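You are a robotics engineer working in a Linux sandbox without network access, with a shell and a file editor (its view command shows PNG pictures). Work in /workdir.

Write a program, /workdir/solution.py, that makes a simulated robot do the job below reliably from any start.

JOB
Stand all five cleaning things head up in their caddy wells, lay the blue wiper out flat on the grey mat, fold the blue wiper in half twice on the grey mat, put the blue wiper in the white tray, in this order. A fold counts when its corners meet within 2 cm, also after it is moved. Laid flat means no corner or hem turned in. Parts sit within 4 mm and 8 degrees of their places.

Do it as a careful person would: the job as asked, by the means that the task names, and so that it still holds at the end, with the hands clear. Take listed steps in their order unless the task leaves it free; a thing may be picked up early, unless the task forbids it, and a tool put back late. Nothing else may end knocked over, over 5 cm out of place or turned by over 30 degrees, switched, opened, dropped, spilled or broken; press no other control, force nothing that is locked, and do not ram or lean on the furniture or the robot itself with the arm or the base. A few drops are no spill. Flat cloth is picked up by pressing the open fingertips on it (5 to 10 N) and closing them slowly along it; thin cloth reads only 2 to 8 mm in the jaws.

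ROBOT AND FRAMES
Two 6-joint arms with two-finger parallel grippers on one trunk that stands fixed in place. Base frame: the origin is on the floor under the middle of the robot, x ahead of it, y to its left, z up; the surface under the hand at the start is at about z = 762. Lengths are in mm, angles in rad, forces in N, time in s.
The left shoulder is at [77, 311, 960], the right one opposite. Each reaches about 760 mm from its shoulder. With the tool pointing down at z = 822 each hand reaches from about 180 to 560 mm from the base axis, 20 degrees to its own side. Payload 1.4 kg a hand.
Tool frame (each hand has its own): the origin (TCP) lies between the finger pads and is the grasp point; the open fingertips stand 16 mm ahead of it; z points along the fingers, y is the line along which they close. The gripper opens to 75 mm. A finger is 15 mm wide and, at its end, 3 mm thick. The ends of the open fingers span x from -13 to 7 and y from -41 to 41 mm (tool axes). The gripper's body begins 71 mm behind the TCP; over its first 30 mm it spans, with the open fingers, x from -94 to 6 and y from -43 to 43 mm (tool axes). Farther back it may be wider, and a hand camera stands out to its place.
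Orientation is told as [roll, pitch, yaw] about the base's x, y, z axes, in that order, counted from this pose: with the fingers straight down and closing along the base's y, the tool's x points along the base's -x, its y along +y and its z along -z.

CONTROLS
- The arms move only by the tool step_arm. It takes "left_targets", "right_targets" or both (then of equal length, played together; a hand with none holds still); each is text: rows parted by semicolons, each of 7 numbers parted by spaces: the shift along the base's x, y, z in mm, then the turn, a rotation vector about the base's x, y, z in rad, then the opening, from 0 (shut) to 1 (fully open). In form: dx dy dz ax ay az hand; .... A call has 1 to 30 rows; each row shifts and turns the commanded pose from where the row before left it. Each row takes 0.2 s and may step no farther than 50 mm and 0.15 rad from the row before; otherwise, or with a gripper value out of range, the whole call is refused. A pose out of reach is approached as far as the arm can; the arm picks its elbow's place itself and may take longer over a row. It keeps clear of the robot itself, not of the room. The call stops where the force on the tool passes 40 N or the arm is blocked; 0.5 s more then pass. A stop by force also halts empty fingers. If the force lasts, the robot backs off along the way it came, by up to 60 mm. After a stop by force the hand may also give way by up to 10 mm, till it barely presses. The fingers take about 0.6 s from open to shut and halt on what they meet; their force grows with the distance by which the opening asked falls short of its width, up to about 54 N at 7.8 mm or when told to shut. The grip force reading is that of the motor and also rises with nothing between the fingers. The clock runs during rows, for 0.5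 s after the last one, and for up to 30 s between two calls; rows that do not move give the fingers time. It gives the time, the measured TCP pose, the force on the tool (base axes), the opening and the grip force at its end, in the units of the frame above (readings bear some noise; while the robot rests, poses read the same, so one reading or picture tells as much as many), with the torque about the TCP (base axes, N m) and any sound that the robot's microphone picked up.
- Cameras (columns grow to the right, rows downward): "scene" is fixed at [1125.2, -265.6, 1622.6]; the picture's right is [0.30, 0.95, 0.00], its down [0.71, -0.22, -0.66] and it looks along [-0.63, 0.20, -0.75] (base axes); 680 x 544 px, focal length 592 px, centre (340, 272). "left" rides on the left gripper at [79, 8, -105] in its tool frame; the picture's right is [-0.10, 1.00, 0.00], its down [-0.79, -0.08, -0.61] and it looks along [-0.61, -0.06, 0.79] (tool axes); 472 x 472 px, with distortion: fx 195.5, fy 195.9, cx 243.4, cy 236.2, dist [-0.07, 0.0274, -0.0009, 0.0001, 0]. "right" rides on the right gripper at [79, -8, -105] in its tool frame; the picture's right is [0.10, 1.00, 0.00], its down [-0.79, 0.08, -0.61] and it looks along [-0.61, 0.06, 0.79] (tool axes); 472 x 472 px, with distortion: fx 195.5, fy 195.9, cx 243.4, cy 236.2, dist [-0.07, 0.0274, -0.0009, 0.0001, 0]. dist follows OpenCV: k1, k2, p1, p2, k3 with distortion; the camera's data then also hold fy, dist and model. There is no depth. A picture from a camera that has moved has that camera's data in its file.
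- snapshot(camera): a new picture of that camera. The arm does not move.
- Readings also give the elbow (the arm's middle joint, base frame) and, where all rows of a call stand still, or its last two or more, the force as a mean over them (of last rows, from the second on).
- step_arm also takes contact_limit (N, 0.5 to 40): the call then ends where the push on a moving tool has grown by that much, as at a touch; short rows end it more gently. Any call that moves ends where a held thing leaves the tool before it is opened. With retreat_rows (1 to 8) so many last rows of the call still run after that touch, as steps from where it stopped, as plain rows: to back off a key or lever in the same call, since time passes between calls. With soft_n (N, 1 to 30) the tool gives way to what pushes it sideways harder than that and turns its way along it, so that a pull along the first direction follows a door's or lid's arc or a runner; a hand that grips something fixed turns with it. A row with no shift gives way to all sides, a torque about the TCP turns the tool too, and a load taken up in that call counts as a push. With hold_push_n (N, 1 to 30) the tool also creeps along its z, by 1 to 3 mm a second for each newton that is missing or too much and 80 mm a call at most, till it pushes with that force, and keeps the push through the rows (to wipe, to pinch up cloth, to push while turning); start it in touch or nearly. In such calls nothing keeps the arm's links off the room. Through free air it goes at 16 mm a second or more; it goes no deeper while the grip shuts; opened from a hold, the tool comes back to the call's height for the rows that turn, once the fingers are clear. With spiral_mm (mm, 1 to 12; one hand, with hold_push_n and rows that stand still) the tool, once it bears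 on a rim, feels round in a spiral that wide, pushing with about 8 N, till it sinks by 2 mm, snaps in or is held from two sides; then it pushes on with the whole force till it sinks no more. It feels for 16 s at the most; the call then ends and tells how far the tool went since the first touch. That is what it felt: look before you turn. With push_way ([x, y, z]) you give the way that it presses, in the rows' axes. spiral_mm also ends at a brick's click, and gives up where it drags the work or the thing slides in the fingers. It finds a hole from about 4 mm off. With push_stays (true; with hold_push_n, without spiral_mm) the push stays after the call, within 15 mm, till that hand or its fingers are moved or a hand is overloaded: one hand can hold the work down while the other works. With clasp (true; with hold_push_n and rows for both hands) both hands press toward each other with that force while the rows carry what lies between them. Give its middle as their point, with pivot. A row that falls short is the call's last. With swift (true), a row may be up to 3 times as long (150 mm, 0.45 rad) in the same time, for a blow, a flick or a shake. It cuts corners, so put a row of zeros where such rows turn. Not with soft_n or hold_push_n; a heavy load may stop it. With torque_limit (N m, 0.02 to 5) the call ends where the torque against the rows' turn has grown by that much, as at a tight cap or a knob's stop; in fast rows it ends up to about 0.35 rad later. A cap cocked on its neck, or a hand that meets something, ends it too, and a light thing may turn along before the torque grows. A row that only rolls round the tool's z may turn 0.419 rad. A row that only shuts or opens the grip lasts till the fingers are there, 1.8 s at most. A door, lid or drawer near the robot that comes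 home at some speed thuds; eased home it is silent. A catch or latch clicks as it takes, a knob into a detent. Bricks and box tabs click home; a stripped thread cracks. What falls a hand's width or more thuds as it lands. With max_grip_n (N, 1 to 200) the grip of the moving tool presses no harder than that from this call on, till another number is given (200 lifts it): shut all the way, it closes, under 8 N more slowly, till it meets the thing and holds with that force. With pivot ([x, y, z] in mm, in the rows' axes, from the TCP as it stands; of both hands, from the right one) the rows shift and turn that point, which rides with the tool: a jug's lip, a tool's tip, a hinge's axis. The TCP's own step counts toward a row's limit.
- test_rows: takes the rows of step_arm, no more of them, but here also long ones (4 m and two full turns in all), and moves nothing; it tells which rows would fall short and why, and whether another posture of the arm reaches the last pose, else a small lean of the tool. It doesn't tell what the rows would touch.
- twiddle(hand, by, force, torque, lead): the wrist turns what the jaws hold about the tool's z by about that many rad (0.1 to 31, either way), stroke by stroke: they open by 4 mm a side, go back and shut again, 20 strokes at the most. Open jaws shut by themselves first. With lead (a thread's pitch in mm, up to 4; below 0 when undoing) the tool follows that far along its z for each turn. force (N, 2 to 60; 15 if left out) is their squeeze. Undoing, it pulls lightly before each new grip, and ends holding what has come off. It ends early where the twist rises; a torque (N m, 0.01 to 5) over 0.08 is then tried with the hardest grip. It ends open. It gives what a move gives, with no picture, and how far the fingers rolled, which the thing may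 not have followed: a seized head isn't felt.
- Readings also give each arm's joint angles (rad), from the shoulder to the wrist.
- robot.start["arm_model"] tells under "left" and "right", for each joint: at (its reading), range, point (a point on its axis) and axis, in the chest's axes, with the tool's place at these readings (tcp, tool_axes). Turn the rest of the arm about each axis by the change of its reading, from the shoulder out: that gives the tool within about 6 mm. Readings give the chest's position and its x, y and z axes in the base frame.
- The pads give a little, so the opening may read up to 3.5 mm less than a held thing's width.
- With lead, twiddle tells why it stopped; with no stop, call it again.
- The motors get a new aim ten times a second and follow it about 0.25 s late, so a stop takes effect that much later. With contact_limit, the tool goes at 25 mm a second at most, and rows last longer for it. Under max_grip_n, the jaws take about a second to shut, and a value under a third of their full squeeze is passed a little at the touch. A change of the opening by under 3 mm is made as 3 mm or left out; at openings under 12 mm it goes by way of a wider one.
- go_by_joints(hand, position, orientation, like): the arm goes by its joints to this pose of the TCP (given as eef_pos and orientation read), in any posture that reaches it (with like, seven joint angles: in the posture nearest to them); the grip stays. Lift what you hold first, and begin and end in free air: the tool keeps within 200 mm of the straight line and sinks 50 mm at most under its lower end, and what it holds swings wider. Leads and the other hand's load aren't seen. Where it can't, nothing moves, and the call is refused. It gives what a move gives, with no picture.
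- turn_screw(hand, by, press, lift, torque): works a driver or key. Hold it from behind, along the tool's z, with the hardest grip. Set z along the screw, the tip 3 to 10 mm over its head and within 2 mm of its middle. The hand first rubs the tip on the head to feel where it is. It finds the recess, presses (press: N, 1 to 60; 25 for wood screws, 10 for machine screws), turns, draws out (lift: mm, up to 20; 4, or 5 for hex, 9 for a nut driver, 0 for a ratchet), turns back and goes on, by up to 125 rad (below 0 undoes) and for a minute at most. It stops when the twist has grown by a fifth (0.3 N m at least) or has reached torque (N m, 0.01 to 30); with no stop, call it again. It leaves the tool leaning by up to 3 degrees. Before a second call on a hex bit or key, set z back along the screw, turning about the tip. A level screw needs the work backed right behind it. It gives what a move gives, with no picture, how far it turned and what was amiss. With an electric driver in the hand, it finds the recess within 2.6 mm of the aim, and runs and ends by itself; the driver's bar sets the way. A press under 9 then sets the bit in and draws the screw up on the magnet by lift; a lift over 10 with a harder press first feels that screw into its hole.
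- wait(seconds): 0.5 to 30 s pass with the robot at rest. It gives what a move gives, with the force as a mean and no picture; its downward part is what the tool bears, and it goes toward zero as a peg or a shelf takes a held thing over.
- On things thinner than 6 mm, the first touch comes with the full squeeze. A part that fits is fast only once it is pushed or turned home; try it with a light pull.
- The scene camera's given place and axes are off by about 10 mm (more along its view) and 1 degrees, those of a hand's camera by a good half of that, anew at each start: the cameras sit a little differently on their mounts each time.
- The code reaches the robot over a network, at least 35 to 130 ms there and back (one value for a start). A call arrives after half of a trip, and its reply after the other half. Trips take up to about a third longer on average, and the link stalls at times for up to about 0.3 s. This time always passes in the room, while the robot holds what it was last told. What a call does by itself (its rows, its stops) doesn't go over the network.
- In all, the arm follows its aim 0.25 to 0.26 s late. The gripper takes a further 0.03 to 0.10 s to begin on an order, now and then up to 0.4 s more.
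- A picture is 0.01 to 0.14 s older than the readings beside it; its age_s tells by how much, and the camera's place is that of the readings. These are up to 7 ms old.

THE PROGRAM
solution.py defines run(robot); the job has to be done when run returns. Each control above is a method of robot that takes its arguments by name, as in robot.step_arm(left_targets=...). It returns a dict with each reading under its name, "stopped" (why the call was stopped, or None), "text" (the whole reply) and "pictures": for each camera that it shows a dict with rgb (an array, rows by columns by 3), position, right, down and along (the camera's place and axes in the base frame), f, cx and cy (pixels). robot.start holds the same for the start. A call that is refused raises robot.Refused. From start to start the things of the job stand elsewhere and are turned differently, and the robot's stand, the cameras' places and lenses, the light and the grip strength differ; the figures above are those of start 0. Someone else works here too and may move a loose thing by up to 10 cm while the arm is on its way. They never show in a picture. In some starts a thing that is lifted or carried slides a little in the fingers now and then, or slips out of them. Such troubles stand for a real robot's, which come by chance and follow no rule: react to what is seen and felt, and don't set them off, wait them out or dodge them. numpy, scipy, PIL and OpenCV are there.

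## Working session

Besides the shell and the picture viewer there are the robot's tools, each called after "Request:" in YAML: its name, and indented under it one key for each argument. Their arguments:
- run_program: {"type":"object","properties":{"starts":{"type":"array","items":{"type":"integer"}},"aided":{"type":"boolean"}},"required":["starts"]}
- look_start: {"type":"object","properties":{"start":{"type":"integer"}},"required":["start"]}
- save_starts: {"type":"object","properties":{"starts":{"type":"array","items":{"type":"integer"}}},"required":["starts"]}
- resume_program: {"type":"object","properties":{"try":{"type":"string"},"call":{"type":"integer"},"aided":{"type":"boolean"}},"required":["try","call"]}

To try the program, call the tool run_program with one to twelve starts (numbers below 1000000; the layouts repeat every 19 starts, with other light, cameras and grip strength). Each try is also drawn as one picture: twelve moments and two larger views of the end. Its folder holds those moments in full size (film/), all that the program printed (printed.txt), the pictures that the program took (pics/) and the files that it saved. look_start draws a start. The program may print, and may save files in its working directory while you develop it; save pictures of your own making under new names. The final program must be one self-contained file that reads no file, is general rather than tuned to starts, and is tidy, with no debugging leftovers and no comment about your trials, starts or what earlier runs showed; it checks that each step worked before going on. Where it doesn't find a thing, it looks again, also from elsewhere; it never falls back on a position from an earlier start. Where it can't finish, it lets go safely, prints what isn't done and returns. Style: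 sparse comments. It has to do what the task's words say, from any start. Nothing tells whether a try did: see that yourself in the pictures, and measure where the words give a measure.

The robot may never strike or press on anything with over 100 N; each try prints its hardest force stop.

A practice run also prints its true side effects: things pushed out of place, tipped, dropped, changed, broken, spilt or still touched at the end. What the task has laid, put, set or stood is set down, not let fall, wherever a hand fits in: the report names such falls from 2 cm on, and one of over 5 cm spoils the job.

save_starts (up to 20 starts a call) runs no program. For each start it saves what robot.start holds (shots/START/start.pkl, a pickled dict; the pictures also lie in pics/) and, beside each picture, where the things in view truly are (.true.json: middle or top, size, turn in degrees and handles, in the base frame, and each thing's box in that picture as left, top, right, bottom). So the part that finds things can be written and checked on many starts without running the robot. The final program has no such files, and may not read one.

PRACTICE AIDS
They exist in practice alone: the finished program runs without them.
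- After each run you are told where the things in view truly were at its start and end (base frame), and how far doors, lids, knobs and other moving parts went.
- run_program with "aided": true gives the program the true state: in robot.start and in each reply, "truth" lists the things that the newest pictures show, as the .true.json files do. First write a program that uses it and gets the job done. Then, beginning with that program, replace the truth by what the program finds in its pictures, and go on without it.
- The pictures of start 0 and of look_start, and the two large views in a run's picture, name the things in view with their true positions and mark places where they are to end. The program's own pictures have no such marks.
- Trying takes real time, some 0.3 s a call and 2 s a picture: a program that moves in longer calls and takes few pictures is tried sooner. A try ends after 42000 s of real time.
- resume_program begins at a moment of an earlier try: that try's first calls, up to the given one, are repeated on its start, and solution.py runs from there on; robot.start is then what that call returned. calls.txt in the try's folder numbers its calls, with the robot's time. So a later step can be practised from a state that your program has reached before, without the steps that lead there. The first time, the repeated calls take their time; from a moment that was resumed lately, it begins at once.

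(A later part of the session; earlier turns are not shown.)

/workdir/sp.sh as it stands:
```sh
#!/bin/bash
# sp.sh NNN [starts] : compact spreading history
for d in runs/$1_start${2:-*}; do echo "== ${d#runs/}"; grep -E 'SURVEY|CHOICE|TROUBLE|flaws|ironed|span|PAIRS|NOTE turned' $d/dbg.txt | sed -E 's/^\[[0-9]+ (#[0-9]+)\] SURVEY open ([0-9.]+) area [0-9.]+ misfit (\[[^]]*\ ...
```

```bash
cd /workdir && ./sp.sh 117 | cut -c1-2500
```

```text
== 117_start77
TROUBLE END not in the caddy: flux pen 
== 117_start78
 | #189 S0.3 drag [3] [4] sp273 | #230 S0.36 drag [1] [79] TROUBLE there is no room to carry the blue wiper | #267 S0.22 drag [3] [17] TROUBLE there is no room for the left arm | #288 S0.27 drag [2] [46] sp261 | #333 S0.44 drag [0] [57] sp249 | #377 S0.37 drag [1] [34] sp262 | #425 S0.64 hem [1 0] [ 2 12] sp205 | #454 S0.95 hem [1 0] [15 1] sp234 | #481 S0.95 flaws 10 7 [5 9 8 7] [10 12 1 3] [3.8 4.3 3.3 3.6] true [12 20 4 2] iron iron | #507 S0.96 flaws 10 8 [5 8 7 6] [ 7 13 1 2] [3.7 4.2 3.3 3.6] true [ 9 20 5 2] sp264 | #541 S0.68 turned 1 7 turned 2 1 | #548 S0.68 hem [2 3] [2 3] sp218 | #576 S0.97 flaws 11 4 [10 2 3 3] [13 4 0 2] [4.2 3.4 3.5 3.2] true [22 2 7 2] iron | #593 S0.96 flaws 11 4 [7 3 3 3] [8 5 0 2] [3.5 3.4 3.5 3.1] true [15 3 7 2] sp263 | #626 S0.5 PAIRS 1 [11 7] xy [7 7] | #641 S0.26 PAIRS 2 [37 12 8 30 33 7] xy [28 2 6 27 26 4] | #661 S0.24 | #667 S0.27 PAIRS 2 [40 16 9 25 35 11] xy [36 14 3 23 33 11] 
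== 117_start79
 | #189 S0.27 drag [3] [12] sp306 | #231 S0.53 hem [0 1] [2 2] sp217 | #259 S0.96 flaws 10 23 [16 0 5 2] [28 1 5 3] [4.4 3.2 3.5 3.4] true [49 2 4 8] iron | #276 S0.96 flaws 12 10 [19 0 5 1] [24 1 5 2] [4 3.2 3.5 3.3] true [42 3 4 7] sp267 | #308 S0.7 turned 1 18 iron turned 2 1 | #321 S0.7 hem [3 2] [10 4] sp219 | #349 S0.99 flaws 3 4 [2 2 4 5] [3 1 3 4] [3.4 3.1 3.5 3.4] true [3 6 5 4] sp271 | #382 S0.51 PAIRS 1 [6 3] xy [4 2] | #390 S0.49 PAIRS drawn [7 3] xy [4 2] | #398 S0.26 PAIRS 2 [12 12 8 2 9 10] xy [ 9 10 0 2 9 10] | #419 S0.24 | #425 S0.26 PAIRS 2 [8 8 7 2 5 7] xy [4 6 2 2 5 7] | #433 S0.26 drag [1] [2] sp310 | #476 S0.55 hem [1 2] [ 3 11] sp218 | #503 S0.87 hem [1 2] [1 3] sp222 | #531 S0.98 flaws 7 3 [6 1 2 8] [3 1 3 1] [3.7 3.2 3.4 3.7] true [5 5 4 4] sp267 | #566 S0.5 PAIRS 1 [7 4] xy [6 4] | #574 S0.49 PAIRS drawn [3 2] xy [2 2] | #581 S0.27 PAIRS 2 [ 5 16 18 13 15 4] xy [ 4 16 18 13 15 3] | #601 S0.24 | #607 S0.26 PAIRS 2 [ 4 17 18 15 15 5] xy [ 3 17 17 15 15 4] | #615 S0.26 drag [0] [6] sp293 | #657 S0.6 hem [1 2] [7 6] sp222 | #686 S0.98 flaws 5 3 [ 3 2 4 14] [ 3 1 4 15] [3.6 3.3 3.6 4.4] true [ 5 5 4 23] iron | #704 S0.97 flaws 5 4 [ 1 2 4 14] [ 2 1 4 14] [3.4 3.2 3.6 4.4] true [ 5 5 4 22] sp270 | #737 S0.7 turned 1 3 turned 2 12 iron | #752 S0.7 hem [0 3] [ 5 11] sp220 | #780 S0.98 flaws 7 4 [ 2 1 11 11] [3 2 3 6] [3.2 3.2 4 3.8] true [ 9 2 12 4] iron | #798 S0.98 flaws 7 4 [ 2 2 10 9] [4 1 4 2] [3.1 3.2 3.9 3.6] true [ 8 2 12 3] sp274 | #833 S0.5 PAIRS 1 [ 6 13] xy [6 8] | #841 S0.49 PAIRS drawn [10 14] xy [7 9] | #848 S0.26 PAIRS 2 [ 9 9 11 13 10 7] xy [ 7 6 11 5 7 5] | #868 S0.23 | #874 S0.26 PAIRS 2 [ 6 9 12 10 9 8] xy [ 6 7 12 6 9 6] 
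== 117_start80
 | #249 S0.25 drag [3] [31] sp307 | #293 S0.58 hem [2 1] [9 2] sp233 | #324 S0.98 flaws 9 5 [8 6 1 0] [3 4 2 1] [3.5 3.6 3.5 3.3] true [4 8 3 3] sp270 | #357 S0.5 PAIRS 1 [1 8] xy [1 8] | #365 S0.49 PAIRS drawn [1 6] xy [0 6] | #374 S0.27 PAIRS 2 [ 1 17 15 16 14 5] xy [ 1 17 15 16 13 3] | #394 S0.21 | #400 S0.26 PAIRS 2 [ 2 9 11 10 11 2] xy [ 1 9 10 10 11 2] | #408 S0.26 TROUBLE the right hand can't get at the blue wiper's edge | #409 S0.26 TROUBLE the right hand can't get at the blue wiper's edge | #410 S0.26 TROUBLE the right hand can't get at the blue wiper's edge | #411 S0.26 TROUBLE the right hand can't get at the blue wiper's edge | #412 S0.26 TROUBLE the right hand can't get at the blue wiper's edge | #413 S0.26 TROUBLE the right hand can't get at the blue wiper's edge | #414 S0.26 TROUBLE the right hand can't get at the blue wiper's edge | #415 S0.26 TROUBLE the right hand can't get at the blue wiper's edge | #416 S0.26 TROUBLE the right hand can't get at the blue wiper's edge | #417 S0.26 TROUBLE the right hand can't get at the blue wiper's edge | #418 S0.26 TROUBLE the right hand can't get at the blue wiper's edge | #419 S0.26 TROUBLE the right hand can't get at the blue wiper's edge | #420 S0.26 TROUBLE the right hand can't get at the blue wiper's edge | #421 S0.26 TROUBLE the right hand can't get at the blue wiper's edge | #422 S0.26 TROUBLE the right hand can't get at the blue wiper's edge | #423 S0.26 TROUBLE the right hand can't get at the blue wiper's edge | #424 S0.26 TROUBLE the right hand can't get at the blue wiper's edge | #425 S0.26 TROUBLE the right hand can't get at the blue wiper's edge | #426 S0.26 TROUBLE the right hand can't get at the blue wiper's edge | #427 S0.26 TROUBLE the right hand can't get at the blue wiper's edge | #428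 S0.26 TROUBLE the right hand can't get at the blue wiper's edge | #429 S0.26 TROUBLE the right hand can't get at the blue wiper's edge | #430 S0.26 TROUBLE the right hand can't get at the blue wiper's edge | #431 S0.26 TROUBLE the right hand can't get at the blue wiper's edge | #432 S0.26 TROUBLE the right hand can't get at the blue wiper's edge | #433 S0.26 TROUBLE the right hand can't get at the blue wiper's edge | #434 S0.26 TROUBLE the right hand can't get at the blue wiper's edge | #435 S0.26 TROUBLE the right hand can't get at the blue wiper's edge | #436 S0.26 TROUBLE the right hand can't get at the blue wiper's edge | #437 S0.26 TROUBLE the right hand can't get at the blue wiper's edge | #438 S0
== 117_start81
 | #207 S0.26 drag [3] [8] sp315 | #250 S0.68 hem [2 1] [5 1] sp217 | #279 S0.96 flaws 15 9 [7 5 2 1] [4 7 1 2] [3.7 3.6 3.5 3.5] true [ 4 6 10 4] hem [0 3] [2 1] sp216 | #313 S0.96 flaws 13 17 [ 7 23 2 2] [ 4 13 0 2] [3.7 2.8 3.4 3.7] true [3 9 8 2] iron | #331 S0.97 flaws 10 6 [6 5 2 2] [3 5 1 3] [3.8 3.3 3.4 3.7] true [2 7 9 2] sp261 | #365 S0.5 PAIRS 1 [41 11] xy [41 11] | #378 S0.26 PAIRS 2 [17 8 5 10 12 3] xy [17 8 5 10 12 3] | #399 S0.23 | #405 S0.26 PAIRS 2 [15 3 6 12 14 5] xy [15 3 5 12 14 4] | #413 S0.26 drag [2] [1] sp261 | #464 S0.36 drag [0] [28] TROUBLE there is no room to carry the blue wiper | #501 S0.22 drag [3] [79] sp221 TROUBLE there is no room to lay the blue wiper down | #564 S0.24 drag [3] [68] TROUBLE there is no room to carry the blue wiper | #600 S0.21 drag [2] [50] sp237 TROUBLE there is no room to lay the blue wiper down | #647 S0.21 drag [3] [104] TROUBLE the blue wiper hangs folded | #678 S0.19 drag [0] [1] sp248 TROUBLE LATE 
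== 117_start82
TROUBLE the left hand was stopped TROUBLE the left hand was stopped TROUBLE the left hand was stopped | #277 S0.27 drag [3] [23] sp298 | #358 S0.57 hem [2 1] [1 3] sp218 | #384 S0.97 flaws 9 5 [7 5 4 2] [6 3 4 1] [4 3.3 3.5 3.3] true [5 6 4 5] sp272 | #418 S0.5 PAIRS 1 [4 9] xy [4 8] | #431 S0.27 PAIRS 2 [ 2 4 11 4 12 8] xy [ 2 3 11 4 12 8] | #451 S0.21 | #457 S0.24 PAIRS 2 [ 6 13 19 8 15 8] xy [ 6 13 19 8 15 8] TROUBLE SETBACK the blue wiper doesn't lie folded in the tray | #465 S0.24 PAIRS 2 [ 6 13 19 8 15 8] xy [ 6 13 19 8 15 8] TROUBLE SETBACK there is no room to take the folded wiper | #474 S0.24 drag [0] [3] sp324 | #519 S0.62 hem [0 1] [2 1] sp219 | #547 S0.96 flaws 11 4 [7 1 6 1] [8 1 8 0] [4 3.4 3.5 3.7] true [12 4 8 4] sp265 | #582 S0.5 PAIRS 1 [6 5] xy [5 4] | #596 S0.26 PAIRS 2 [ 6 5 13 5 16 14] xy [ 6 4 9 5 12 7] | #617 S0.22 | #623 S0.24 PAIRS 2 [10 11 14 5 22 24] xy [10 10 11 3 21 21] TROUBLE SETBACK the blue wiper doesn't lie folded in the tray | #631 S0.24 PAIRS 2 [10 11 14 5 22 24] xy [10 10 11 3 21 21] | #639 S0.24 drag [2] [2] TROUBLE there is no room for the left arm | #661 S0.22 drag [1] [41] sp220 TROUBLE there is no room to lay the blue wiper down | #705 S0.18 drag [2] [14] sp274 | #748 S0.46 drag [0] [4] sp293 TROUBLE LATE 
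== 117_start84
 | #229 S0.28 drag [3] [4] sp277 | #274 S0.35 drag [1] [3] sp255 | #319 S0.31 drag [3] [1] sp323 | #383 S0.62 hem [3 2] [2 3] sp217 | #411 S0.98 flaws 11 6 [0 4 1 5] [1 3 1 4] [3.5 3.4 3.4 3.3] true [4 6 2 5] sp269 | #445 S0.5 PAIRS 1 [2 2] xy [2 2] | #453 S0.5 PAIRS drawn [4 3] xy [4 3] | #461 S0.29 PAIRS 2 [42 42 81 1 60 60] xy [42 42 81 0 60 60] TROUBLE SETBACK the second fold came out askew | #469 S0.29 drag [0] [2] sp303 | #512 S0.57 hem [3 2] [1 2] sp217 | #539 S0.98 flaws 5 4 [4 1 2 6] [2 1 3 1] [3.4 3.5 3.4 3.4] true [3 4 2 4] sp261 | #572 S0.51 PAIRS 1 [ 6 19] xy [ 6 18] | #580 S0.5 PAIRS drawn [ 7 19] xy [ 7 18] | #587 S0.26 PAIRS 2 [10 17 65 9 71 80] xy [10 17 65 9 71 80] | #609 S0.25 | #615 S0.27 PAIRS 2 [17 14 83 5 76 81] xy [17 14 83 4 76 81] | #623 S0.27 drag [0] [2] sp300 | #684 S0.56 hem [3 2] [1 1] sp216 | #712 S0.97 flaws 13 5 [4 2 3 5] [4 2 4 3] [3.5 3.4 3.4 3.4] true [3 5 2 6] sp267 | #747 S0.51 PAIRS 1 [7 7] xy [7 7] | #755 S0.49 PAIRS drawn [8 7] xy [8 7] | #764 S0.28 PAIRS 2 [19 14 2 8 17 12] xy [19 14 2 8 17 12] TROUBLE SETBACK the second fold came out askew | #772 S0.28 drag [0] [1] sp288 TROUBLE LATE 
== 117_start86
 | #192 S0.28 drag [3] [31] sp313 | #235 S0.58 hem [2 1] [3 2] sp218 | #262 S0.99 flaws 11 6 [12 2 1 0] [5 3 1 0] [3.7 3.3 3.5 3.3] true [4 4 4 5] sp262 | #297 S0.51 PAIRS 1 [11 8] xy [11 8] | #310 S0.26 PAIRS 2 [ 8 11 10 5 6 10] xy [ 8 11 9 5 4 9] | #330 S0.24 | #336 S0.26 PAIRS 2 [ 7 10 8 5 5 9] xy [7 9 8 4 4 9] | #344 S0.26 drag [1] [3] sp300 | #385 S0.6 hem [0 1] [2 1] sp217 | #413 S0.98 flaws 10 4 [7 3 4 1] [5 3 5 1] [3.8 3.4 3.5 3.3] true [4 3 6 6] sp263 | #447 S0.51 PAIRS 1 [7 5] xy [7 4] | #461 S0.26 PAIRS 2 [10 14 5 6 8 12] xy [10 14 5 5 8 11] | #483 S0.23 | #489 S0.27 PAIRS 2 [ 9 11 6 4 9 10] xy [ 9 10 6 2 9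 9] | #497 S0.27 drag [0] [4] sp276 | #538 S0.7 hem [2 1] [1 0] sp220 | #567 S0.98 flaws 9 4 [8 2 1 3] [8 1 5 0] [3.6 3.3 3.4 3.3] true [ 7 13 3 3] sp260 | #601 S0.5 PAIRS 1 [3 5] xy [3 5] | #616 S0.26 PAIRS 2 [ 4 9 9 9 11 7] xy [ 4 8 8 9 10 6] | #637 S0.21 | #643 S0.25 PAIRS 2 [ 2 4 11 6 12 9] xy [ 2 4 11 6 12 9] 
== 117_start88
TROUBLE the hand can't bring the board brush to its place TROUBLE the board brush doesn't go into its well TROUBLE the board brush doesn't go into its well | #563 S0.27 drag [3] [5] sp268 | #649 S0.56 hem [0 1] [2 2] sp217 | #677 S0.97 flaws 10 4 [8 5 1 2] [3 4 3 3] [3.6 3.4 3.3 3.3] true [3 5 3 8] sp262 | #712 S0.5 PAIRS 1 [9 4] xy [9 4] | #720 S0.5 PAIRS drawn [7 6] xy [7 6] | #727 S0.27 PAIRS 2 [14 13 12 3 9 7] xy [14 13 12 3 9 6] | #747 S0.23 | #753 S0.26 PAIRS 2 [13 9 11 5 7 4] xy [13 9 11 5 7 3] 
== 117_start89
 | #189 S0.35 drag [3] [14] sp356 | #236 S0.63 hem [2 1] [4 3] sp220 | #264 S0.96 flaws 21 8 [8 9 2 2] [7 7 2 3] [3.7 3.9 3.3 3.4] true [7 9 7 5] hem [0 3] [1 2] sp219 | #300 S0.92 hem [2 1] [7 2] sp186 | #329 S0.86 hem [0 3] [9 3] sp220 | #356 S0.91 drag [0] [8] sp295 | #401 S0.83 hem [3 2] [4 9] sp220 | #430 S0.92 flaws 24 9 [8 5 2 6] [7 5 3 8] [3.5 3.2 3.6 3.7] true [ 5 7 13 7] hem [3 2] [4 3] sp220 | #467 S0.94 flaws 24 9 [8 4 3 7] [6 5 2 7] [3.5 3.3 3.4 3.7] true [ 5 6 15 6] hem [3 2] [2 2] sp221 | #504 S0.94 flaws 21 8 [6 2 5 7] [4 4 2 7] [3.3 3.2 3.5 3.7] true [ 3 5 11 6] hem [3 2] [1 2] sp220 | #541 S0.96 flaws 19 8 [6 5 3 6] [6 4 2 7] [3.5 3.4 3.4 3.7] true [ 4 7 15 6] drag [1] [2] sp312 | #594 S0.55 hem [0 3] [1 2] sp220 | #625 S0.99 flaws 9 5 [9 2 5 2] [9 3 1 1] [4.1 3.5 3.5 3.7] true [8 3 4 5] sp269 | #658 S0.5 PAIRS 1 [17 9] xy [16 9] | #672 S0.27 PAIRS 2 [ 6 18 20 17 19 5] xy [ 5 18 20 17 19 2] | #693 S0.23 | #699 S0.27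 PAIRS 2 [ 6 20 21 20 21 5] xy [ 6 20 21 20 21 1] 
== 117_start91
 | #189 S0.28 drag [3] [3] sp313 | #232 S0.61 hem [2 1] [1 3] sp220 | #259 S0.98 flaws 8 6 [6 2 5 2] [7 3 5 1] [3.6 3.5 3.6 3.3] true [9 5 6 6] sp268 | #293 S0.5 PAIRS 1 [ 2 10] xy [2 9] | #301 S0.49 PAIRS drawn [2 5] xy [2 5] | #309 S0.26 PAIRS 2 [1 4 8 4 9 6] xy [1 4 8 4 9 6] | #329 S0.22 | #335 S0.26 PAIRS 2 [1 5 9 4 8 7] xy [0 4 8 4 8 6] | #343 S0.26 TROUBLE the right hand can't get at the blue wiper's edge | #344 S0.26 TROUBLE the right hand can't get at the blue wiper's edge | #345 S0.26 TROUBLE the right hand can't get at the blue wiper's edge | #346 S0.26 TROUBLE the right hand can't get at the blue wiper's edge | #347 S0.26 TROUBLE the right hand can't get at the blue wiper's edge | #348 S0.26 TROUBLE the right hand can't get at the blue wiper's edge | #349 S0.26 TROUBLE the right hand can't get at the blue wiper's edge | #350 S0.26 TROUBLE the right hand can't get at the blue wiper's edge | #351 S0.26 TROUBLE the right hand can't get at the blue wiper's edge | #352 S0.26 TROUBLE the right hand can't get at the blue wiper's edge | #353 S0.26 TROUBLE the right hand can't get at the blue wiper's edge | #354 S0.26 TROUBLE the right hand can't get at the blue wiper's edge | #355 S0.26 TROUBLE the right hand can't get at the blue wiper's edge | #356 S0.26 TROUBLE the right hand can't get at the blue wiper's edge | #357 S0.26 TROUBLE the right hand can't get at the blue wiper's edge | #358 S0.26 TROUBLE the right hand can't get at the blue wiper's edge | #359 S0.26 TROUBLE the right hand can't get at the blue wiper's edge | #360 S0.26 TROUBLE the right hand can't get at the blue wiper's edge | #361 S0.26 TROUBLE the right hand can't get at the blue wiper's edge | #362 S0.26 TROUBLE the right hand can't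 get at the blue wiper's edge | #363 S0.26 TROUBLE the right hand can't get at the blue wiper's edge | #364 S0.26 TROUBLE the right hand can't get at the blue wiper's edge | #365 S0.26 TROUBLE the right hand can't get at the blue wiper's edge | #366 S0.26 TROUBLE the right hand can't get at the blue wiper's edge | #367 S0.26 TROUBLE the right hand can't get at the blue wiper's edge | #368 S0.26 TROUBLE the right hand can't get at the blue wiper's edge | #369 S0.26 TROUBLE the right hand can't get at the blue wiper's edge | #370 S0.26 TROUBLE the right hand can't get at the blue wiper's edge | #371 S0.26 TROUBLE the right hand can't get at the blue wiper's edge | #372 S0.26 TROUBLE the right hand can't get at the blue wiper's edge | #373 S0.26 TROUBLE the r
== 117_start94
 | #251 S0.29 drag [3] [30] sp232 TROUBLE there is no room to lay the blue wiper down | #292 S0.24 drag [0] [49] TROUBLE the blue wiper hangs folded | #321 S0.17 drag [2] [89] sp254 | #364 S0.52 drag [1] [14] sp276 | #409 S0.49 drag [3] [44] sp299 | #454 S0.45 drag [1] [97] sp213 TROUBLE there is no room to lay the blue wiper down | #498 S0.26 drag [3] [6] TROUBLE the blue wiper hangs folded | #528 S0.19 drag [1] [59] TROUBLE the blue wiper hangs folded | #557 S0.22 drag [0] [86] sp261 | #597 S0.36 drag [1] [11] sp264 | #641 S0.58 hem [2 3] [ 2 31] sp188 | #670 S0.8 drag [3] [26] sp246 | #715 S0.43 drag [1] [40] sp208 TROUBLE there is no room to lay the blue wiper down TROUBLE LATE 
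```

```bash
cd /workdir; cat src/main.py src/debug.py src/folds.py
```

```text
def prepare(rig):
    """Finds the mat and the tray, and measures both arms against the mat."""
    if not rig.find_mat():
        rig.park()
        if not rig.find_mat():
            raise Trouble("the grey mat isn't in sight")
    rig.park(rig.left)
    for arm in (rig.right, rig.left):
        rig.calibrate(arm)
        e = arm.error; log(arm.side, len(arm.sightings), len(arm.tips), np.degrees(e[:6]), e[6:9], np.degrees(e[9:12]), e[12:15], np.degrees(e[15:18]))  #DBG
        rig.park(arm)
    locate_tray(rig)
    checkpoint(rig, "cal")  #DBG


def work(rig, undone):
    """Does the job, striking each step off the list once the pictures show it done."""
    if not RESUME: prepare(rig)  #DBG
    if "stage" not in STATE.get("more", {}): left = Stower(rig).stow_all(); log("LEFT", left); seats(rig)  #DBG
    else: left = []  #DBG
    """  #DBG
    prepare(rig)
    left = Stower(rig).stow_all()
    """  #DBG
    if left:
        raise Trouble("not in the caddy: " + ", ".join(left))
    del undone[0]
    folder = Folder(rig)
    folder.__dict__.update(STATE.get("more", {}))  #DBG
    try:
        folder.finish()
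        while log("NOTE DONE") or rig.reply["t"] < CYCLE: folder.stage, folder.layered = 0, True; folder.finish()  #DBG
    finally:
        del undone[:folder.stage]


def run(robot):
    undone = ["standing the cleaning things in their wells", "laying the blue wiper out flat", "the first fold",
              "the second fold", "putting the blue wiper in the tray"]
    rig, STATE["more"] = restore(robot) if RESUME else (Rig(Spy(robot)), {})  #DBG
    """  #DBG
    rig = Rig(robot)
    """  #DBG
    try:
        work(rig, undone)
    except (Trouble, robot.Refused) as trouble:
        print(f"Stopped: {trouble}.")
        log("TROUBLE END", trouble, why())  #DBG
        with suppress(Trouble, robot.Refused):
            rig.park()
    except Late: log("TROUBLE LATE")  #DBG
    except Exception: import traceback; log(traceback.format_exc()[-700:]); print("EXCEPTION")  #DBG
    log("NOTE END", len(undone)); dump(rig)  #DBG
    print("Not done: " + "; ".join(undone) + "." if undone else "The job is done.")
import pickle, os, base64, zlib
np.set_printoptions(precision=1, suppress=True, linewidth=200)
LOG = []
STATE = {}
def log(*a):
    with open("dbg.txt", "a") as f:
        print("[%.0f #%d]" % (STATE["rig"].reply.get("t", 0), STATE["rig"].robot.n) if "rig" in STATE else "", *a, file=f)
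class Spy:
    def __init__(s, robot):
        s.r = robot; s.start = robot.start; s.Refused = robot.Refused; s.truth = robot.start.get("truth"); s.n = 0
    def __getattr__(s, name):
        f = getattr(s.r, name)
        def call(**k):
            r = f(**k); s.n += 1
            if name == "snapshot": s.truth = r.get("truth")
            return r
        return call
def record(rig, view, picture):
    STATE["rig"] = rig
    view.number = rig.robot.n
    LOG.append(dict(n=rig.robot.n, cam=view.name, view=view, lens={k: v for k, v in picture.items() if k != "rgb"}, gain=rig.gains[view.name].copy(),
                    truth=rig.robot.truth, tools={s: a.pose for s, a in rig.arms.items()}, gaps={s: a.gap for s, a in rig.arms.items()},
                    joints={s: a.joints for s, a in rig.arms.items()}, t=rig.reply.get("t"), tag=STATE.get("tag")))
    for e in LOG[-12:-11]:
        if "view" in e: e["pose"] = e.pop("view").pose
def dump(rig, **more):
    out = [{**{k: v for k, v in e.items() if k != "view"}, **({"pose": e["view"].pose} if "view" in e else {})} for e in LOG]
    arms = {s: dict(error=a.error, doubt=a.doubt, mount=a.mount, tips=[t[:2] for t in a.tips], sightings=a.sightings) for s, a in rig.arms.items()}
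    start = {k: v for k, v in rig.robot.start.items() if k != "pictures"}
    pickle.dump(dict(log=out, arms=arms, mat=rig.mat.pose if rig.mat else None, scene=rig.scene_pose, start=start, gains=rig.gains, **more), open("log.pkl", "wb"))
def truth(rig, name):
    return next((t for t in rig.robot.truth or [] if name in t["name"]), None)
def checkpoint(rig, name, **more):
    """Saves what a resumed run needs."""
    st = STATE.get("start") or rig.robot.start
    start = {k: v for k, v in st.items() if k not in ("pictures", "text")}
    start["pictures"] = {c: {**p, "rgb": np.zeros((4, 4, 3), np.uint8)} for c, p in st["pictures"].items()}
    arms = {s: dict(error=a.error, doubt=a.doubt, sightings=a.sightings, tips=[t[:2] for t in a.tips], opening=a.opening, command=a.command) for s, a in rig.arms.items()}
    pickle.dump(dict(n=rig.robot.n, t=rig.reply.get('t', 0), start=start, arms=arms, mat=rig.mat.pose, scene=rig.scene_pose, gains=rig.gains, solids={n: b.pose for n, b in rig.solids.items()}, more=more), open(f"cp_{rig.robot.n:04d}_{name}.pkl", "wb"))
def restore(robot):
    Ds = [pickle.loads(zlib.decompress(base64.b64decode(r))) for r in RESUME]
    D = min(Ds, key=lambda D: sum(norm(np.array(D['start']['arm_model'][s]['tcp']) * 0 + D['arms'][s]['command'][:3, 3] - robot.start[s + '_eef_pos']) for s in SIDES) + 10 * abs(D.get('t', 0) - robot.start['t']))
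    spy = Spy(robot); now = spy.start; spy.start = STATE["start"] = D["start"]; spy.n = D["n"]
    rig = Rig(spy); STATE["rig"] = rig
    rig.mat, rig.scene_pose, rig.gains = Body(MAT, D["mat"]), D["scene"], D["gains"]
    rig.solids = {n: Body({**SHAPES, 'caddy': CADDY, 'tray': TRAY, 'rest': REST}[n], T) for n, T in D.get('solids', {}).items()}
    rig.note(now)
    for s, a in rig.arms.items():
        a.__dict__.update(D["arms"][s]); v = View(D["start"]["pictures"][s]); a.tips = [(*t, v.pixels) for t in a.tips]
    return rig, D["more"]
def fixed(rig, p):
    c = np.array(next(t for t in rig.robot.start['truth'] if t['name'] == 'grey mat')['top']); c[2] = MAT_TOP
    return apply(rig.mat.pose @ inv(pose(c)), p)
def own_corners(rig):
    t = truth(rig, 'blue wiper')
    return t and fixed(rig, np.array(t['own_corners']))
def report(w):
    t = truth(w.rig, 'blue wiper'); S = w.sheet
    if not t: return log('SURVEY area %.2f' % (S.area / SIDE ** 2), np.hstack(S.misfit(SIDE, SIDE)).round())
    c = STATE['own'] = own_corners(w.rig); d = np.linalg.norm(c[:, None] - c, axis=2); q = S.quad()
    log('SURVEY open', t['lies_open'], 'area %.2f' % (S.area / SIDE ** 2), 'misfit', np.hstack(S.misfit(SIDE, SIDE)).round(), 'quad', np.linalg.norm(q - np.roll(q, 1, 0), axis=1).round(),
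        'D', d[np.triu_indices(4, 1)].round(), 'z', (c[:, 2] - MAT_TOP).round(), 'top', t['top_z'])
def miss_of(w):
    if 'own' not in STATE: return ''
    return np.linalg.norm(w.sheet.quad()[:, None] - STATE['own'], axis=2).min(1).round()
def pairs(w, tag):
    c = own_corners(w.rig)
    if c is None: return log('PAIRS', tag, 'unseen')
    d = np.linalg.norm(c[:, None] - c, axis=2)[np.triu_indices(4, 1)]; e = np.linalg.norm((c[:, None] - c)[..., :2], axis=2)[np.triu_indices(4, 1)]
    log('PAIRS', tag, d[d < 100].round(), 'xy', e[d < 100].round(), 'rel', (c - vec(*c[0, :2], MAT_TOP)).round().astype(int).tolist())
def judge(w, what, *points):
    LOG[-1].setdefault('marks', []).extend(points)
    if 'own' in STATE:
        d = np.linalg.norm((np.array(points)[:, None] - STATE['own'])[..., :2], axis=2); log('CHOICE', what, d.argmin(1), d.min(1).round())
def why():
    if 'asked' not in STATE: return ''
    rig, paths, o = STATE['asked']; b = {a: a.balls(np.array(paths[a]) if a in paths else [a.aim], o.get('gap')) for a in rig.arms.values()}; out = []
    for a, p in paths.items():
        q = a.joints_for(np.array(p)); m = a.chain.margin(q); j = np.minimum(q - a.chain.range[:, 0] - vec(0, 0, .25, 0, .1, 0), a.chain.range[:, 1] - q)[m.argmin()].argmin()
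        near = min((room(b[a], [s]).min(), n) for n, s in rig.solids.items())
        out.append('%s reach %.2f %d/%d j%d beam %.0f room %.0f %s' % (a.side[0], m.min(), m.argmin(), len(m), j, room(b[a], []).min(), *near))
    return '; '.join(out) + ' apart %.0f' % apart(*b.values()).min()
RESUME = None
def compare(rig, tag, name, b, *more):
    t = truth(rig, name)
    if b is None: return log(tag, name, 'NONE')
    LOG[-1].setdefault('bodies', {})[name] = b.pose
    d = '' if not t else '%s tilt %.0f/%.0f' % (apply(b.pose, t['size'][2] / 2 * Z) - fixed(rig, np.array(t['centre'])), np.degrees(np.arccos(b.pose[2, 2])), t['tilt'])
    log(tag, name.split()[-1][:3], 's%.2f f%.0f u%.2f' % (b.share, b.found, b.support), d, *more)
def seats(rig):
    T = {}
    for e in LOG[-6:]: T.update({t['name']: t for t in e['truth'] or []})
    if 'cleaning caddy' not in T: return
    c = T['cleaning caddy']; C = pose(c['centre'], rot(np.radians(c['yaw']) * Z)); out = []
    for n in SHAPES:
        t = next((t for k, t in T.items() if n in k), None)
        out.append(n.split()[1][:3] + (' ?' if not t else ' %s t%.0f' % ((apply(inv(C), t['centre']) - vec(WELLS[n][0], 0, t['size'][2] / 2 - 18)).round().astype(int).tolist(), t['tilt'])))
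    log('SEATS', *out)
def trace(rig, arm, rows, o):
    with open('trace.txt', 'a') as f:
        q = arm.chain.inverse(arm.command)
        print('#%d %.1f %s n%d' % (rig.robot.n, rig.reply['t'], arm.side[0], len(rows)), 'd', np.sum(rows, 0)[:3], 'lag', (arm.command - arm.reading)[:3, 3], 'q', np.degrees(q - arm.joints).round(2).tolist(), 'F', arm.force, o or '', rig.reply['stopped'] or '', file=f)
CAP, CYCLE = 1350, 1100
class Late(Exception): pass
def late():
    if STATE["rig"].reply["t"] > CAP: raise Late
def blade(tip, course, pitch, gap=0.0, flip=0.0):
    """The hand on its side, pointing along the course, with its lower fingertip at this point; then turned over about x."""
    T = at_tip(vec(*tip), rot(-flip * X) @ tool_pose((0, 0, 0), course - np.pi / 2, np.pi / 2 - pitch, course)[:3, :3])
    return shifted(T, gap / 2 * T[:3, 1])


def frame_at(point, left):
    return pose(point, rot((bearing(left) - np.pi / 2) * Z))


class Folder(Wiper):
    """Folds the blue wiper and puts it away."""

    COURSES = (1.15, 1.3, 1.45, 1.57)

    def __init__(self, rig):
        super().__init__(rig)
        self.stage = 0

    @staticmethod
    def lying_down(tip):
        return [blade(tip + shift, *rest) for shift, *rest in ((8 * Z, 0.35, 0.6), (vec(4, 0, 6), 0.45, 0.55, 66))]

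    @staticmethod
    def furrow(far_right, course):
        """The lower finger's way along under the strip's right end."""
        spots = (((-130, 20, 4), 0.8, 0.52), ((-129, 18, 3), course, 0.44), ((-65, 18, 3), course, 0.44), ((-62, 25, 4), course, 0.44))
        return [far_right @ blade(*spot, 66) for spot in spots]

    def fold_once(self):
        """Lays the wiper down doubled, with the crease toward the robot; the right hand's lower finger stays under it."""
        rig, arm = self.rig, self.right
        corners = np.array([(x, y, 0) for x in (-15, 137) for y in (-155, 141)])
        places = itertools.product(self.COURSES[:3], (0.1, 0.2, 0), (20, 30, 10, 0, -15), (375, 350, 400))
        ends = ((course, pose((x, self.mat[1] + dy, MAT_TOP), rot(turn * Z))) for course, turn, dy, x in places)
        ends = [end for course, end in ends if self.on_mat(apply(end, corners), 10)
                and rig.allows({arm: end @ (self.lying_down(-133 * Y) + self.furrow(pose((140, -163, 0)), course))}, 4, gap=66)]
        self.lift_ridge(0.5)
        self.lay_doubled(self.sideways, SIDE / 2 - 21, ends)
        frame = frame_at(vec(*tip_of(arm.aim)[:2], MAT_TOP), self.left.tip - arm.tip)
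        self.slip_off(self.left)
        rig.park(self.left)
        shut, opened = frame @ self.lying_down(0 * Y)
        rig.move({arm: shut}, 10)
        rig.play({arm: between(shut, opened, 8)}, {arm: np.linspace(0, 66 / 75, 9)[1:]})
        STATE["tag"] = "half"; rig.look("right")  #DBG
        size, stray, blunt = self.glance(MAT_TOP + 2).misfit(SIDE, SIDE / 2)
        pairs(self, 1); log("NOTE misfit", round(size), round(stray), blunt.round(), self.on_mat(), (arm.tip - self.mat * Y).round(), round(bearing(frame[:3, 0]), 2))  #DBG
        if size > 25 or blunt[1:].max() > 18 or not self.on_mat():
            raise Trouble("the first fold came out askew")

    def slide(self, poses, lag=0 * Z):
        """Slides the lower finger over the mat and clamps what lies on it."""
        rig, arm = self.rig, self.right
        self.holds[arm] = None
        if not rig.move({arm: [shifted(arm.pushing(T, -1.2 * Z), lag) for T in poses]}, 7):
            raise Trouble("the finger doesn't get under the blue wiper")
        STATE["tag"] = "under"; rig.look("right"); log("NOTE under", arm.tip - tip_of(poses[-1]), arm.force)  #DBG
        shut = shifted(poses[-1], 15 * Z - arm.opening * 75 / 2 * poses[-1][:3, 1])
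        shut = at_tip(tip_of(shut), shut[:3, :3] @ rot(0.05 * X))
        rig.play({arm: between(arm.aim, shut, 7)}, {arm: np.linspace(arm.opening, 0, 8)[1:]})
        rig.grip({arm: 0.0})
        STATE["tag"] = "shut"; rig.look("right"); log("NOTE clamp", arm.gap)  #DBG

    def trailing(self, left):
        """The far and near corners of the end that trails from the right hand."""
        sheet = self.glance(MAT_TOP + 2)
        sheet.blue[(sheet.GRID - self.right.tip) @ left < 60] = 0
        sheet.trace()
        return sheet.quad()[2:]

    def fold_again(self):
        """Clamps the strip's right end in the middle, draws the strip within reach and turns the end over like a page."""
        rig, arm = self.rig, self.right
        _, far_right, far_left, _ = self.sheet.quad()
        left = unit(far_left - far_right)
        frame = frame_at(far_right, left)
        course = max(self.COURSES, key=lambda course: min(5, rig.clearance({arm: self.furrow(frame, course)}, 66).min()))
        self.slide(self.furrow(frame, course))
        self.check_holds()
        x, depth, _ = apply(inv(frame), arm.tip) - 6 * X
        turn = ((-252, 42, 0.6), (-219, 58, 1.2), (-174, 62, 1.55), (-124, 62, 1.55), (-66, 50, 1.3), (-3 - depth, 22, 1.1))
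        arc = lambda frame: [frame @ blade((x, y, z), course, 0.47, 0, flip) for y, z, flip in turn]
        back = next((back for back in range(0, 170, 10) if arm.reaches(arc(frame_at(far_left - (back + 40) * left, left))[-3:], 0).all()), 170)
        log("NOTE course", course, "back", back, "x", round(x), round(depth))  #DBG
        if back:
            self.carry({arm: [frame @ blade((x, y, 36), course, 0.47) for y in (25, 30 - back)]}, 14)
            STATE["tag"] = "drawn"  #DBG
            far_left, near_left = self.trailing(left)
            left = np.cross(Z, unit(far_left - near_left))
            pairs(self, "drawn")  #DBG
        self.carry({arm: arc(frame_at(far_left, left))}, 15)
        rig.settle({arm: arc(frame_at(far_left, left))[-1]}, 2, 2)
        STATE["tag"] = "arc"; rig.look("scene"); log("NOTE z axis", arm.pose[:3, 2] * 10, arm.tip - far_left)  #DBG
        rig.play({arm: leaned(arm, between(arm.aim, shifted(arm.aim, 30 * left + 12 * Z), 5))}, {arm: np.linspace(0.15, 0.7, 5)})
        self.withdraw(arm)
        if not (self.folded() and self.on_mat()):
            raise Trouble("the second fold came out askew")

    def close_view(self, point, distance):
        rig, arm = self.rig, self.right
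        way = bearing(point - arm.chain.base)
        poses = [tool_pose(point, way / 2, lean, way) @ pose((-30, 0, -distance)) for lean in np.arange(0, 1.1, 0.05)]
        rig.travel(arm, next((T for T in poses if rig.allows({arm: [T]}, 15, gap=75)), poses[-1]), 1.0)
        rig.wait(0.5)
        return rig.learn(arm)

    def folded(self, z=MAT_TOP + 4):
        sheet = self.survey(z)
        STATE["tag"] = "packet"  #DBG
        sheet.refine(self.close_view(sheet.middle, 110), sheet.middle, 150)
        size, stray, blunt = sheet.misfit(SIDE / 2, SIDE / 2)
        pairs(self, 2); log("NOTE misfit", round(size), round(stray), blunt.round(), self.on_mat())  #DBG
        STATE["tag"] = "stack"; self.close_view(0.7 * sheet.quad()[2] + 0.3 * sheet.middle - 25 * X, 75)  #DBG
        return size < 21 and stray < 16 and blunt.max() < 18

    def scoop(self, wanted):
        """Clamps all four layers of the packet at its second crease, with the hand as near to this course as there is room."""
        rig, arm = self.rig, self.right
        near_right, far_right, far_left, near_left = self.sheet.quad()
        frame = frame_at((near_right + far_right) / 2, far_left + near_left - far_right - near_right)
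        way = lambda course: [frame @ blade(((depth - 75) / np.tan(max(course, 1.15)), depth, 2), course, 0.39, 66) for depth in (-20, -10, 78)]
        courses = sorted((0.85, 1.0, *self.COURSES), key=lambda course: abs(course - wanted))
        course = next((course for course in courses if rig.allows({arm: way(course)}, 3, gap=66)), None)
        if course is None:
            raise Trouble("there is no room to take the folded wiper")
        rig.travel(arm, shifted(way(course)[0], 50 * Z), 66 / 75)
        self.slide(way(course), self.lower({arm: way(course)[0]})[arm])
        self.check_holds()
        return frame[:3, 1], course

    def put_away(self):
        """Trails the packet low, crease first, over the tray's rim and draws the finger out from under it."""
        rig, arm = self.rig, self.right
        rig.park()
        tray = locate_tray(rig)
        tray = pose(vec(*tray[:2, 3], TABLE + 4), rot(wrap(4 * bearing(tray[:3, 0])) / 4 * Z))
        held = lambda frame, spot, course, flip=0.5: frame @ blade(spot, course, 0, 0, flip)
        # The hand turns the packet so that its open edges trail, as far as the wrist allows.
        turned = lambda frame, spots, most: next((c for c in np.arange(most, 0.6, -0.05) if arm.reaches([held(frame, spot, c) for spot in spots]).all()), 0.6)
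        final = turned(tray, ((0, 185, 30), (0, -50, 30)), 1.25)
        left, course = self.scoop(final - 0.05)
        start, gate, final = vec(*arm.tip[:2], MAT_TOP), apply(tray, 185 * Y), min(final, course + 0.1)
        spots = [start + share * level(gate - start) + 35 * Z for share in (0.3, 0.65)]
        self.carry({arm: [held(frame_at(start, left), (0, -15, 35), course),
                          *(held(np.eye(4), spot, turned(np.eye(4), [spot], course + bearing(start - gate) - np.pi / 2)) for spot in spots),
                          held(tray, (0, 185, 40), final), held(tray, (0, 135, 42), final)]}, 16)
        STATE["tag"] = "gate"; rig.look("scene")  #DBG
        self.carry({arm: [held(tray, (0, 90, 42), final), held(tray, (0, 45, 38), final)]}, 16)
        ring = apply(inv(tray), self.glance(TABLE + 27).ring)
        tip = apply(inv(tray), arm.tip)
        x = np.clip(tip[0] - (ring[:, 0].min() + ring[:, 0].max()) / 2, -25, 25)
        y = np.clip(tip[1] - ring[:, 1].max() + 72, -62, 0)
        log("NOTE over rim", tip.round(), ring[:, :2].min(0), ring[:, :2].max(0), round(x), round(y), course, round(final, 2))  #DBG
        ways = ({arm: [held(tray, (x, y, 22), final, flip), held(tray, (x - 25, y - 55, 46), final, flip)]} for flip in (0.5, 0.65, 0.8, 0.95))
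        down, out = self.first_allowed(ways, margin=6)[arm]
        self.carry({arm: down}, 14)
        STATE["tag"] = "down"; rig.look("scene")  #DBG
        rig.play({arm: leaned(arm, between(down, out, 8))}, {arm: 0.35})
        self.withdraw(arm)
        neat, ring = self.folded(TABLE + 8), apply(inv(tray), self.sheet.ring)
        log("NOTE in tray", ring[:, :2].min(0), ring[:, :2].max(0))  #DBG
        if not neat or np.abs(ring[:, :2]).max() > 118:
            raise Trouble("the blue wiper doesn't lie folded in the tray")

    def finish(self):
        """Goes through the stages, and begins anew where the folds have come apart."""
        stages, setbacks, again = (self.spread, self.fold_once, self.fold_again, self.put_away), 0, False
        if self.stage == 2: self.glance(MAT_TOP + 2); self.holds[self.right] = None  #DBG
        elif self.stage == 3: self.folded()  #DBG
        elif self.stage: self.survey()  #DBG
        while self.stage < len(stages):
            checkpoint(self.rig, "stage%d" % self.stage, stage=self.stage, layered=self.layered)  #DBG
            try:
                stages[self.stage]()
                self.stage += 1
            except Trouble as trouble:  #DBG
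                log("TROUBLE SETBACK", trouble, why())  #DBG
                """  #DBG
            except Trouble:
                """  #DBG
                self.let_go()
                setbacks += 1
                if setbacks > 10 or not self.stage:
                    raise
                worth_a_look, again = self.stage == 3 and not again, False
                with suppress(Trouble):
                    again = worth_a_look and self.folded()
                if not again:
                    self.stage, self.layered, self.doubled = 0, self.stage > 1, self.stage == 1
```

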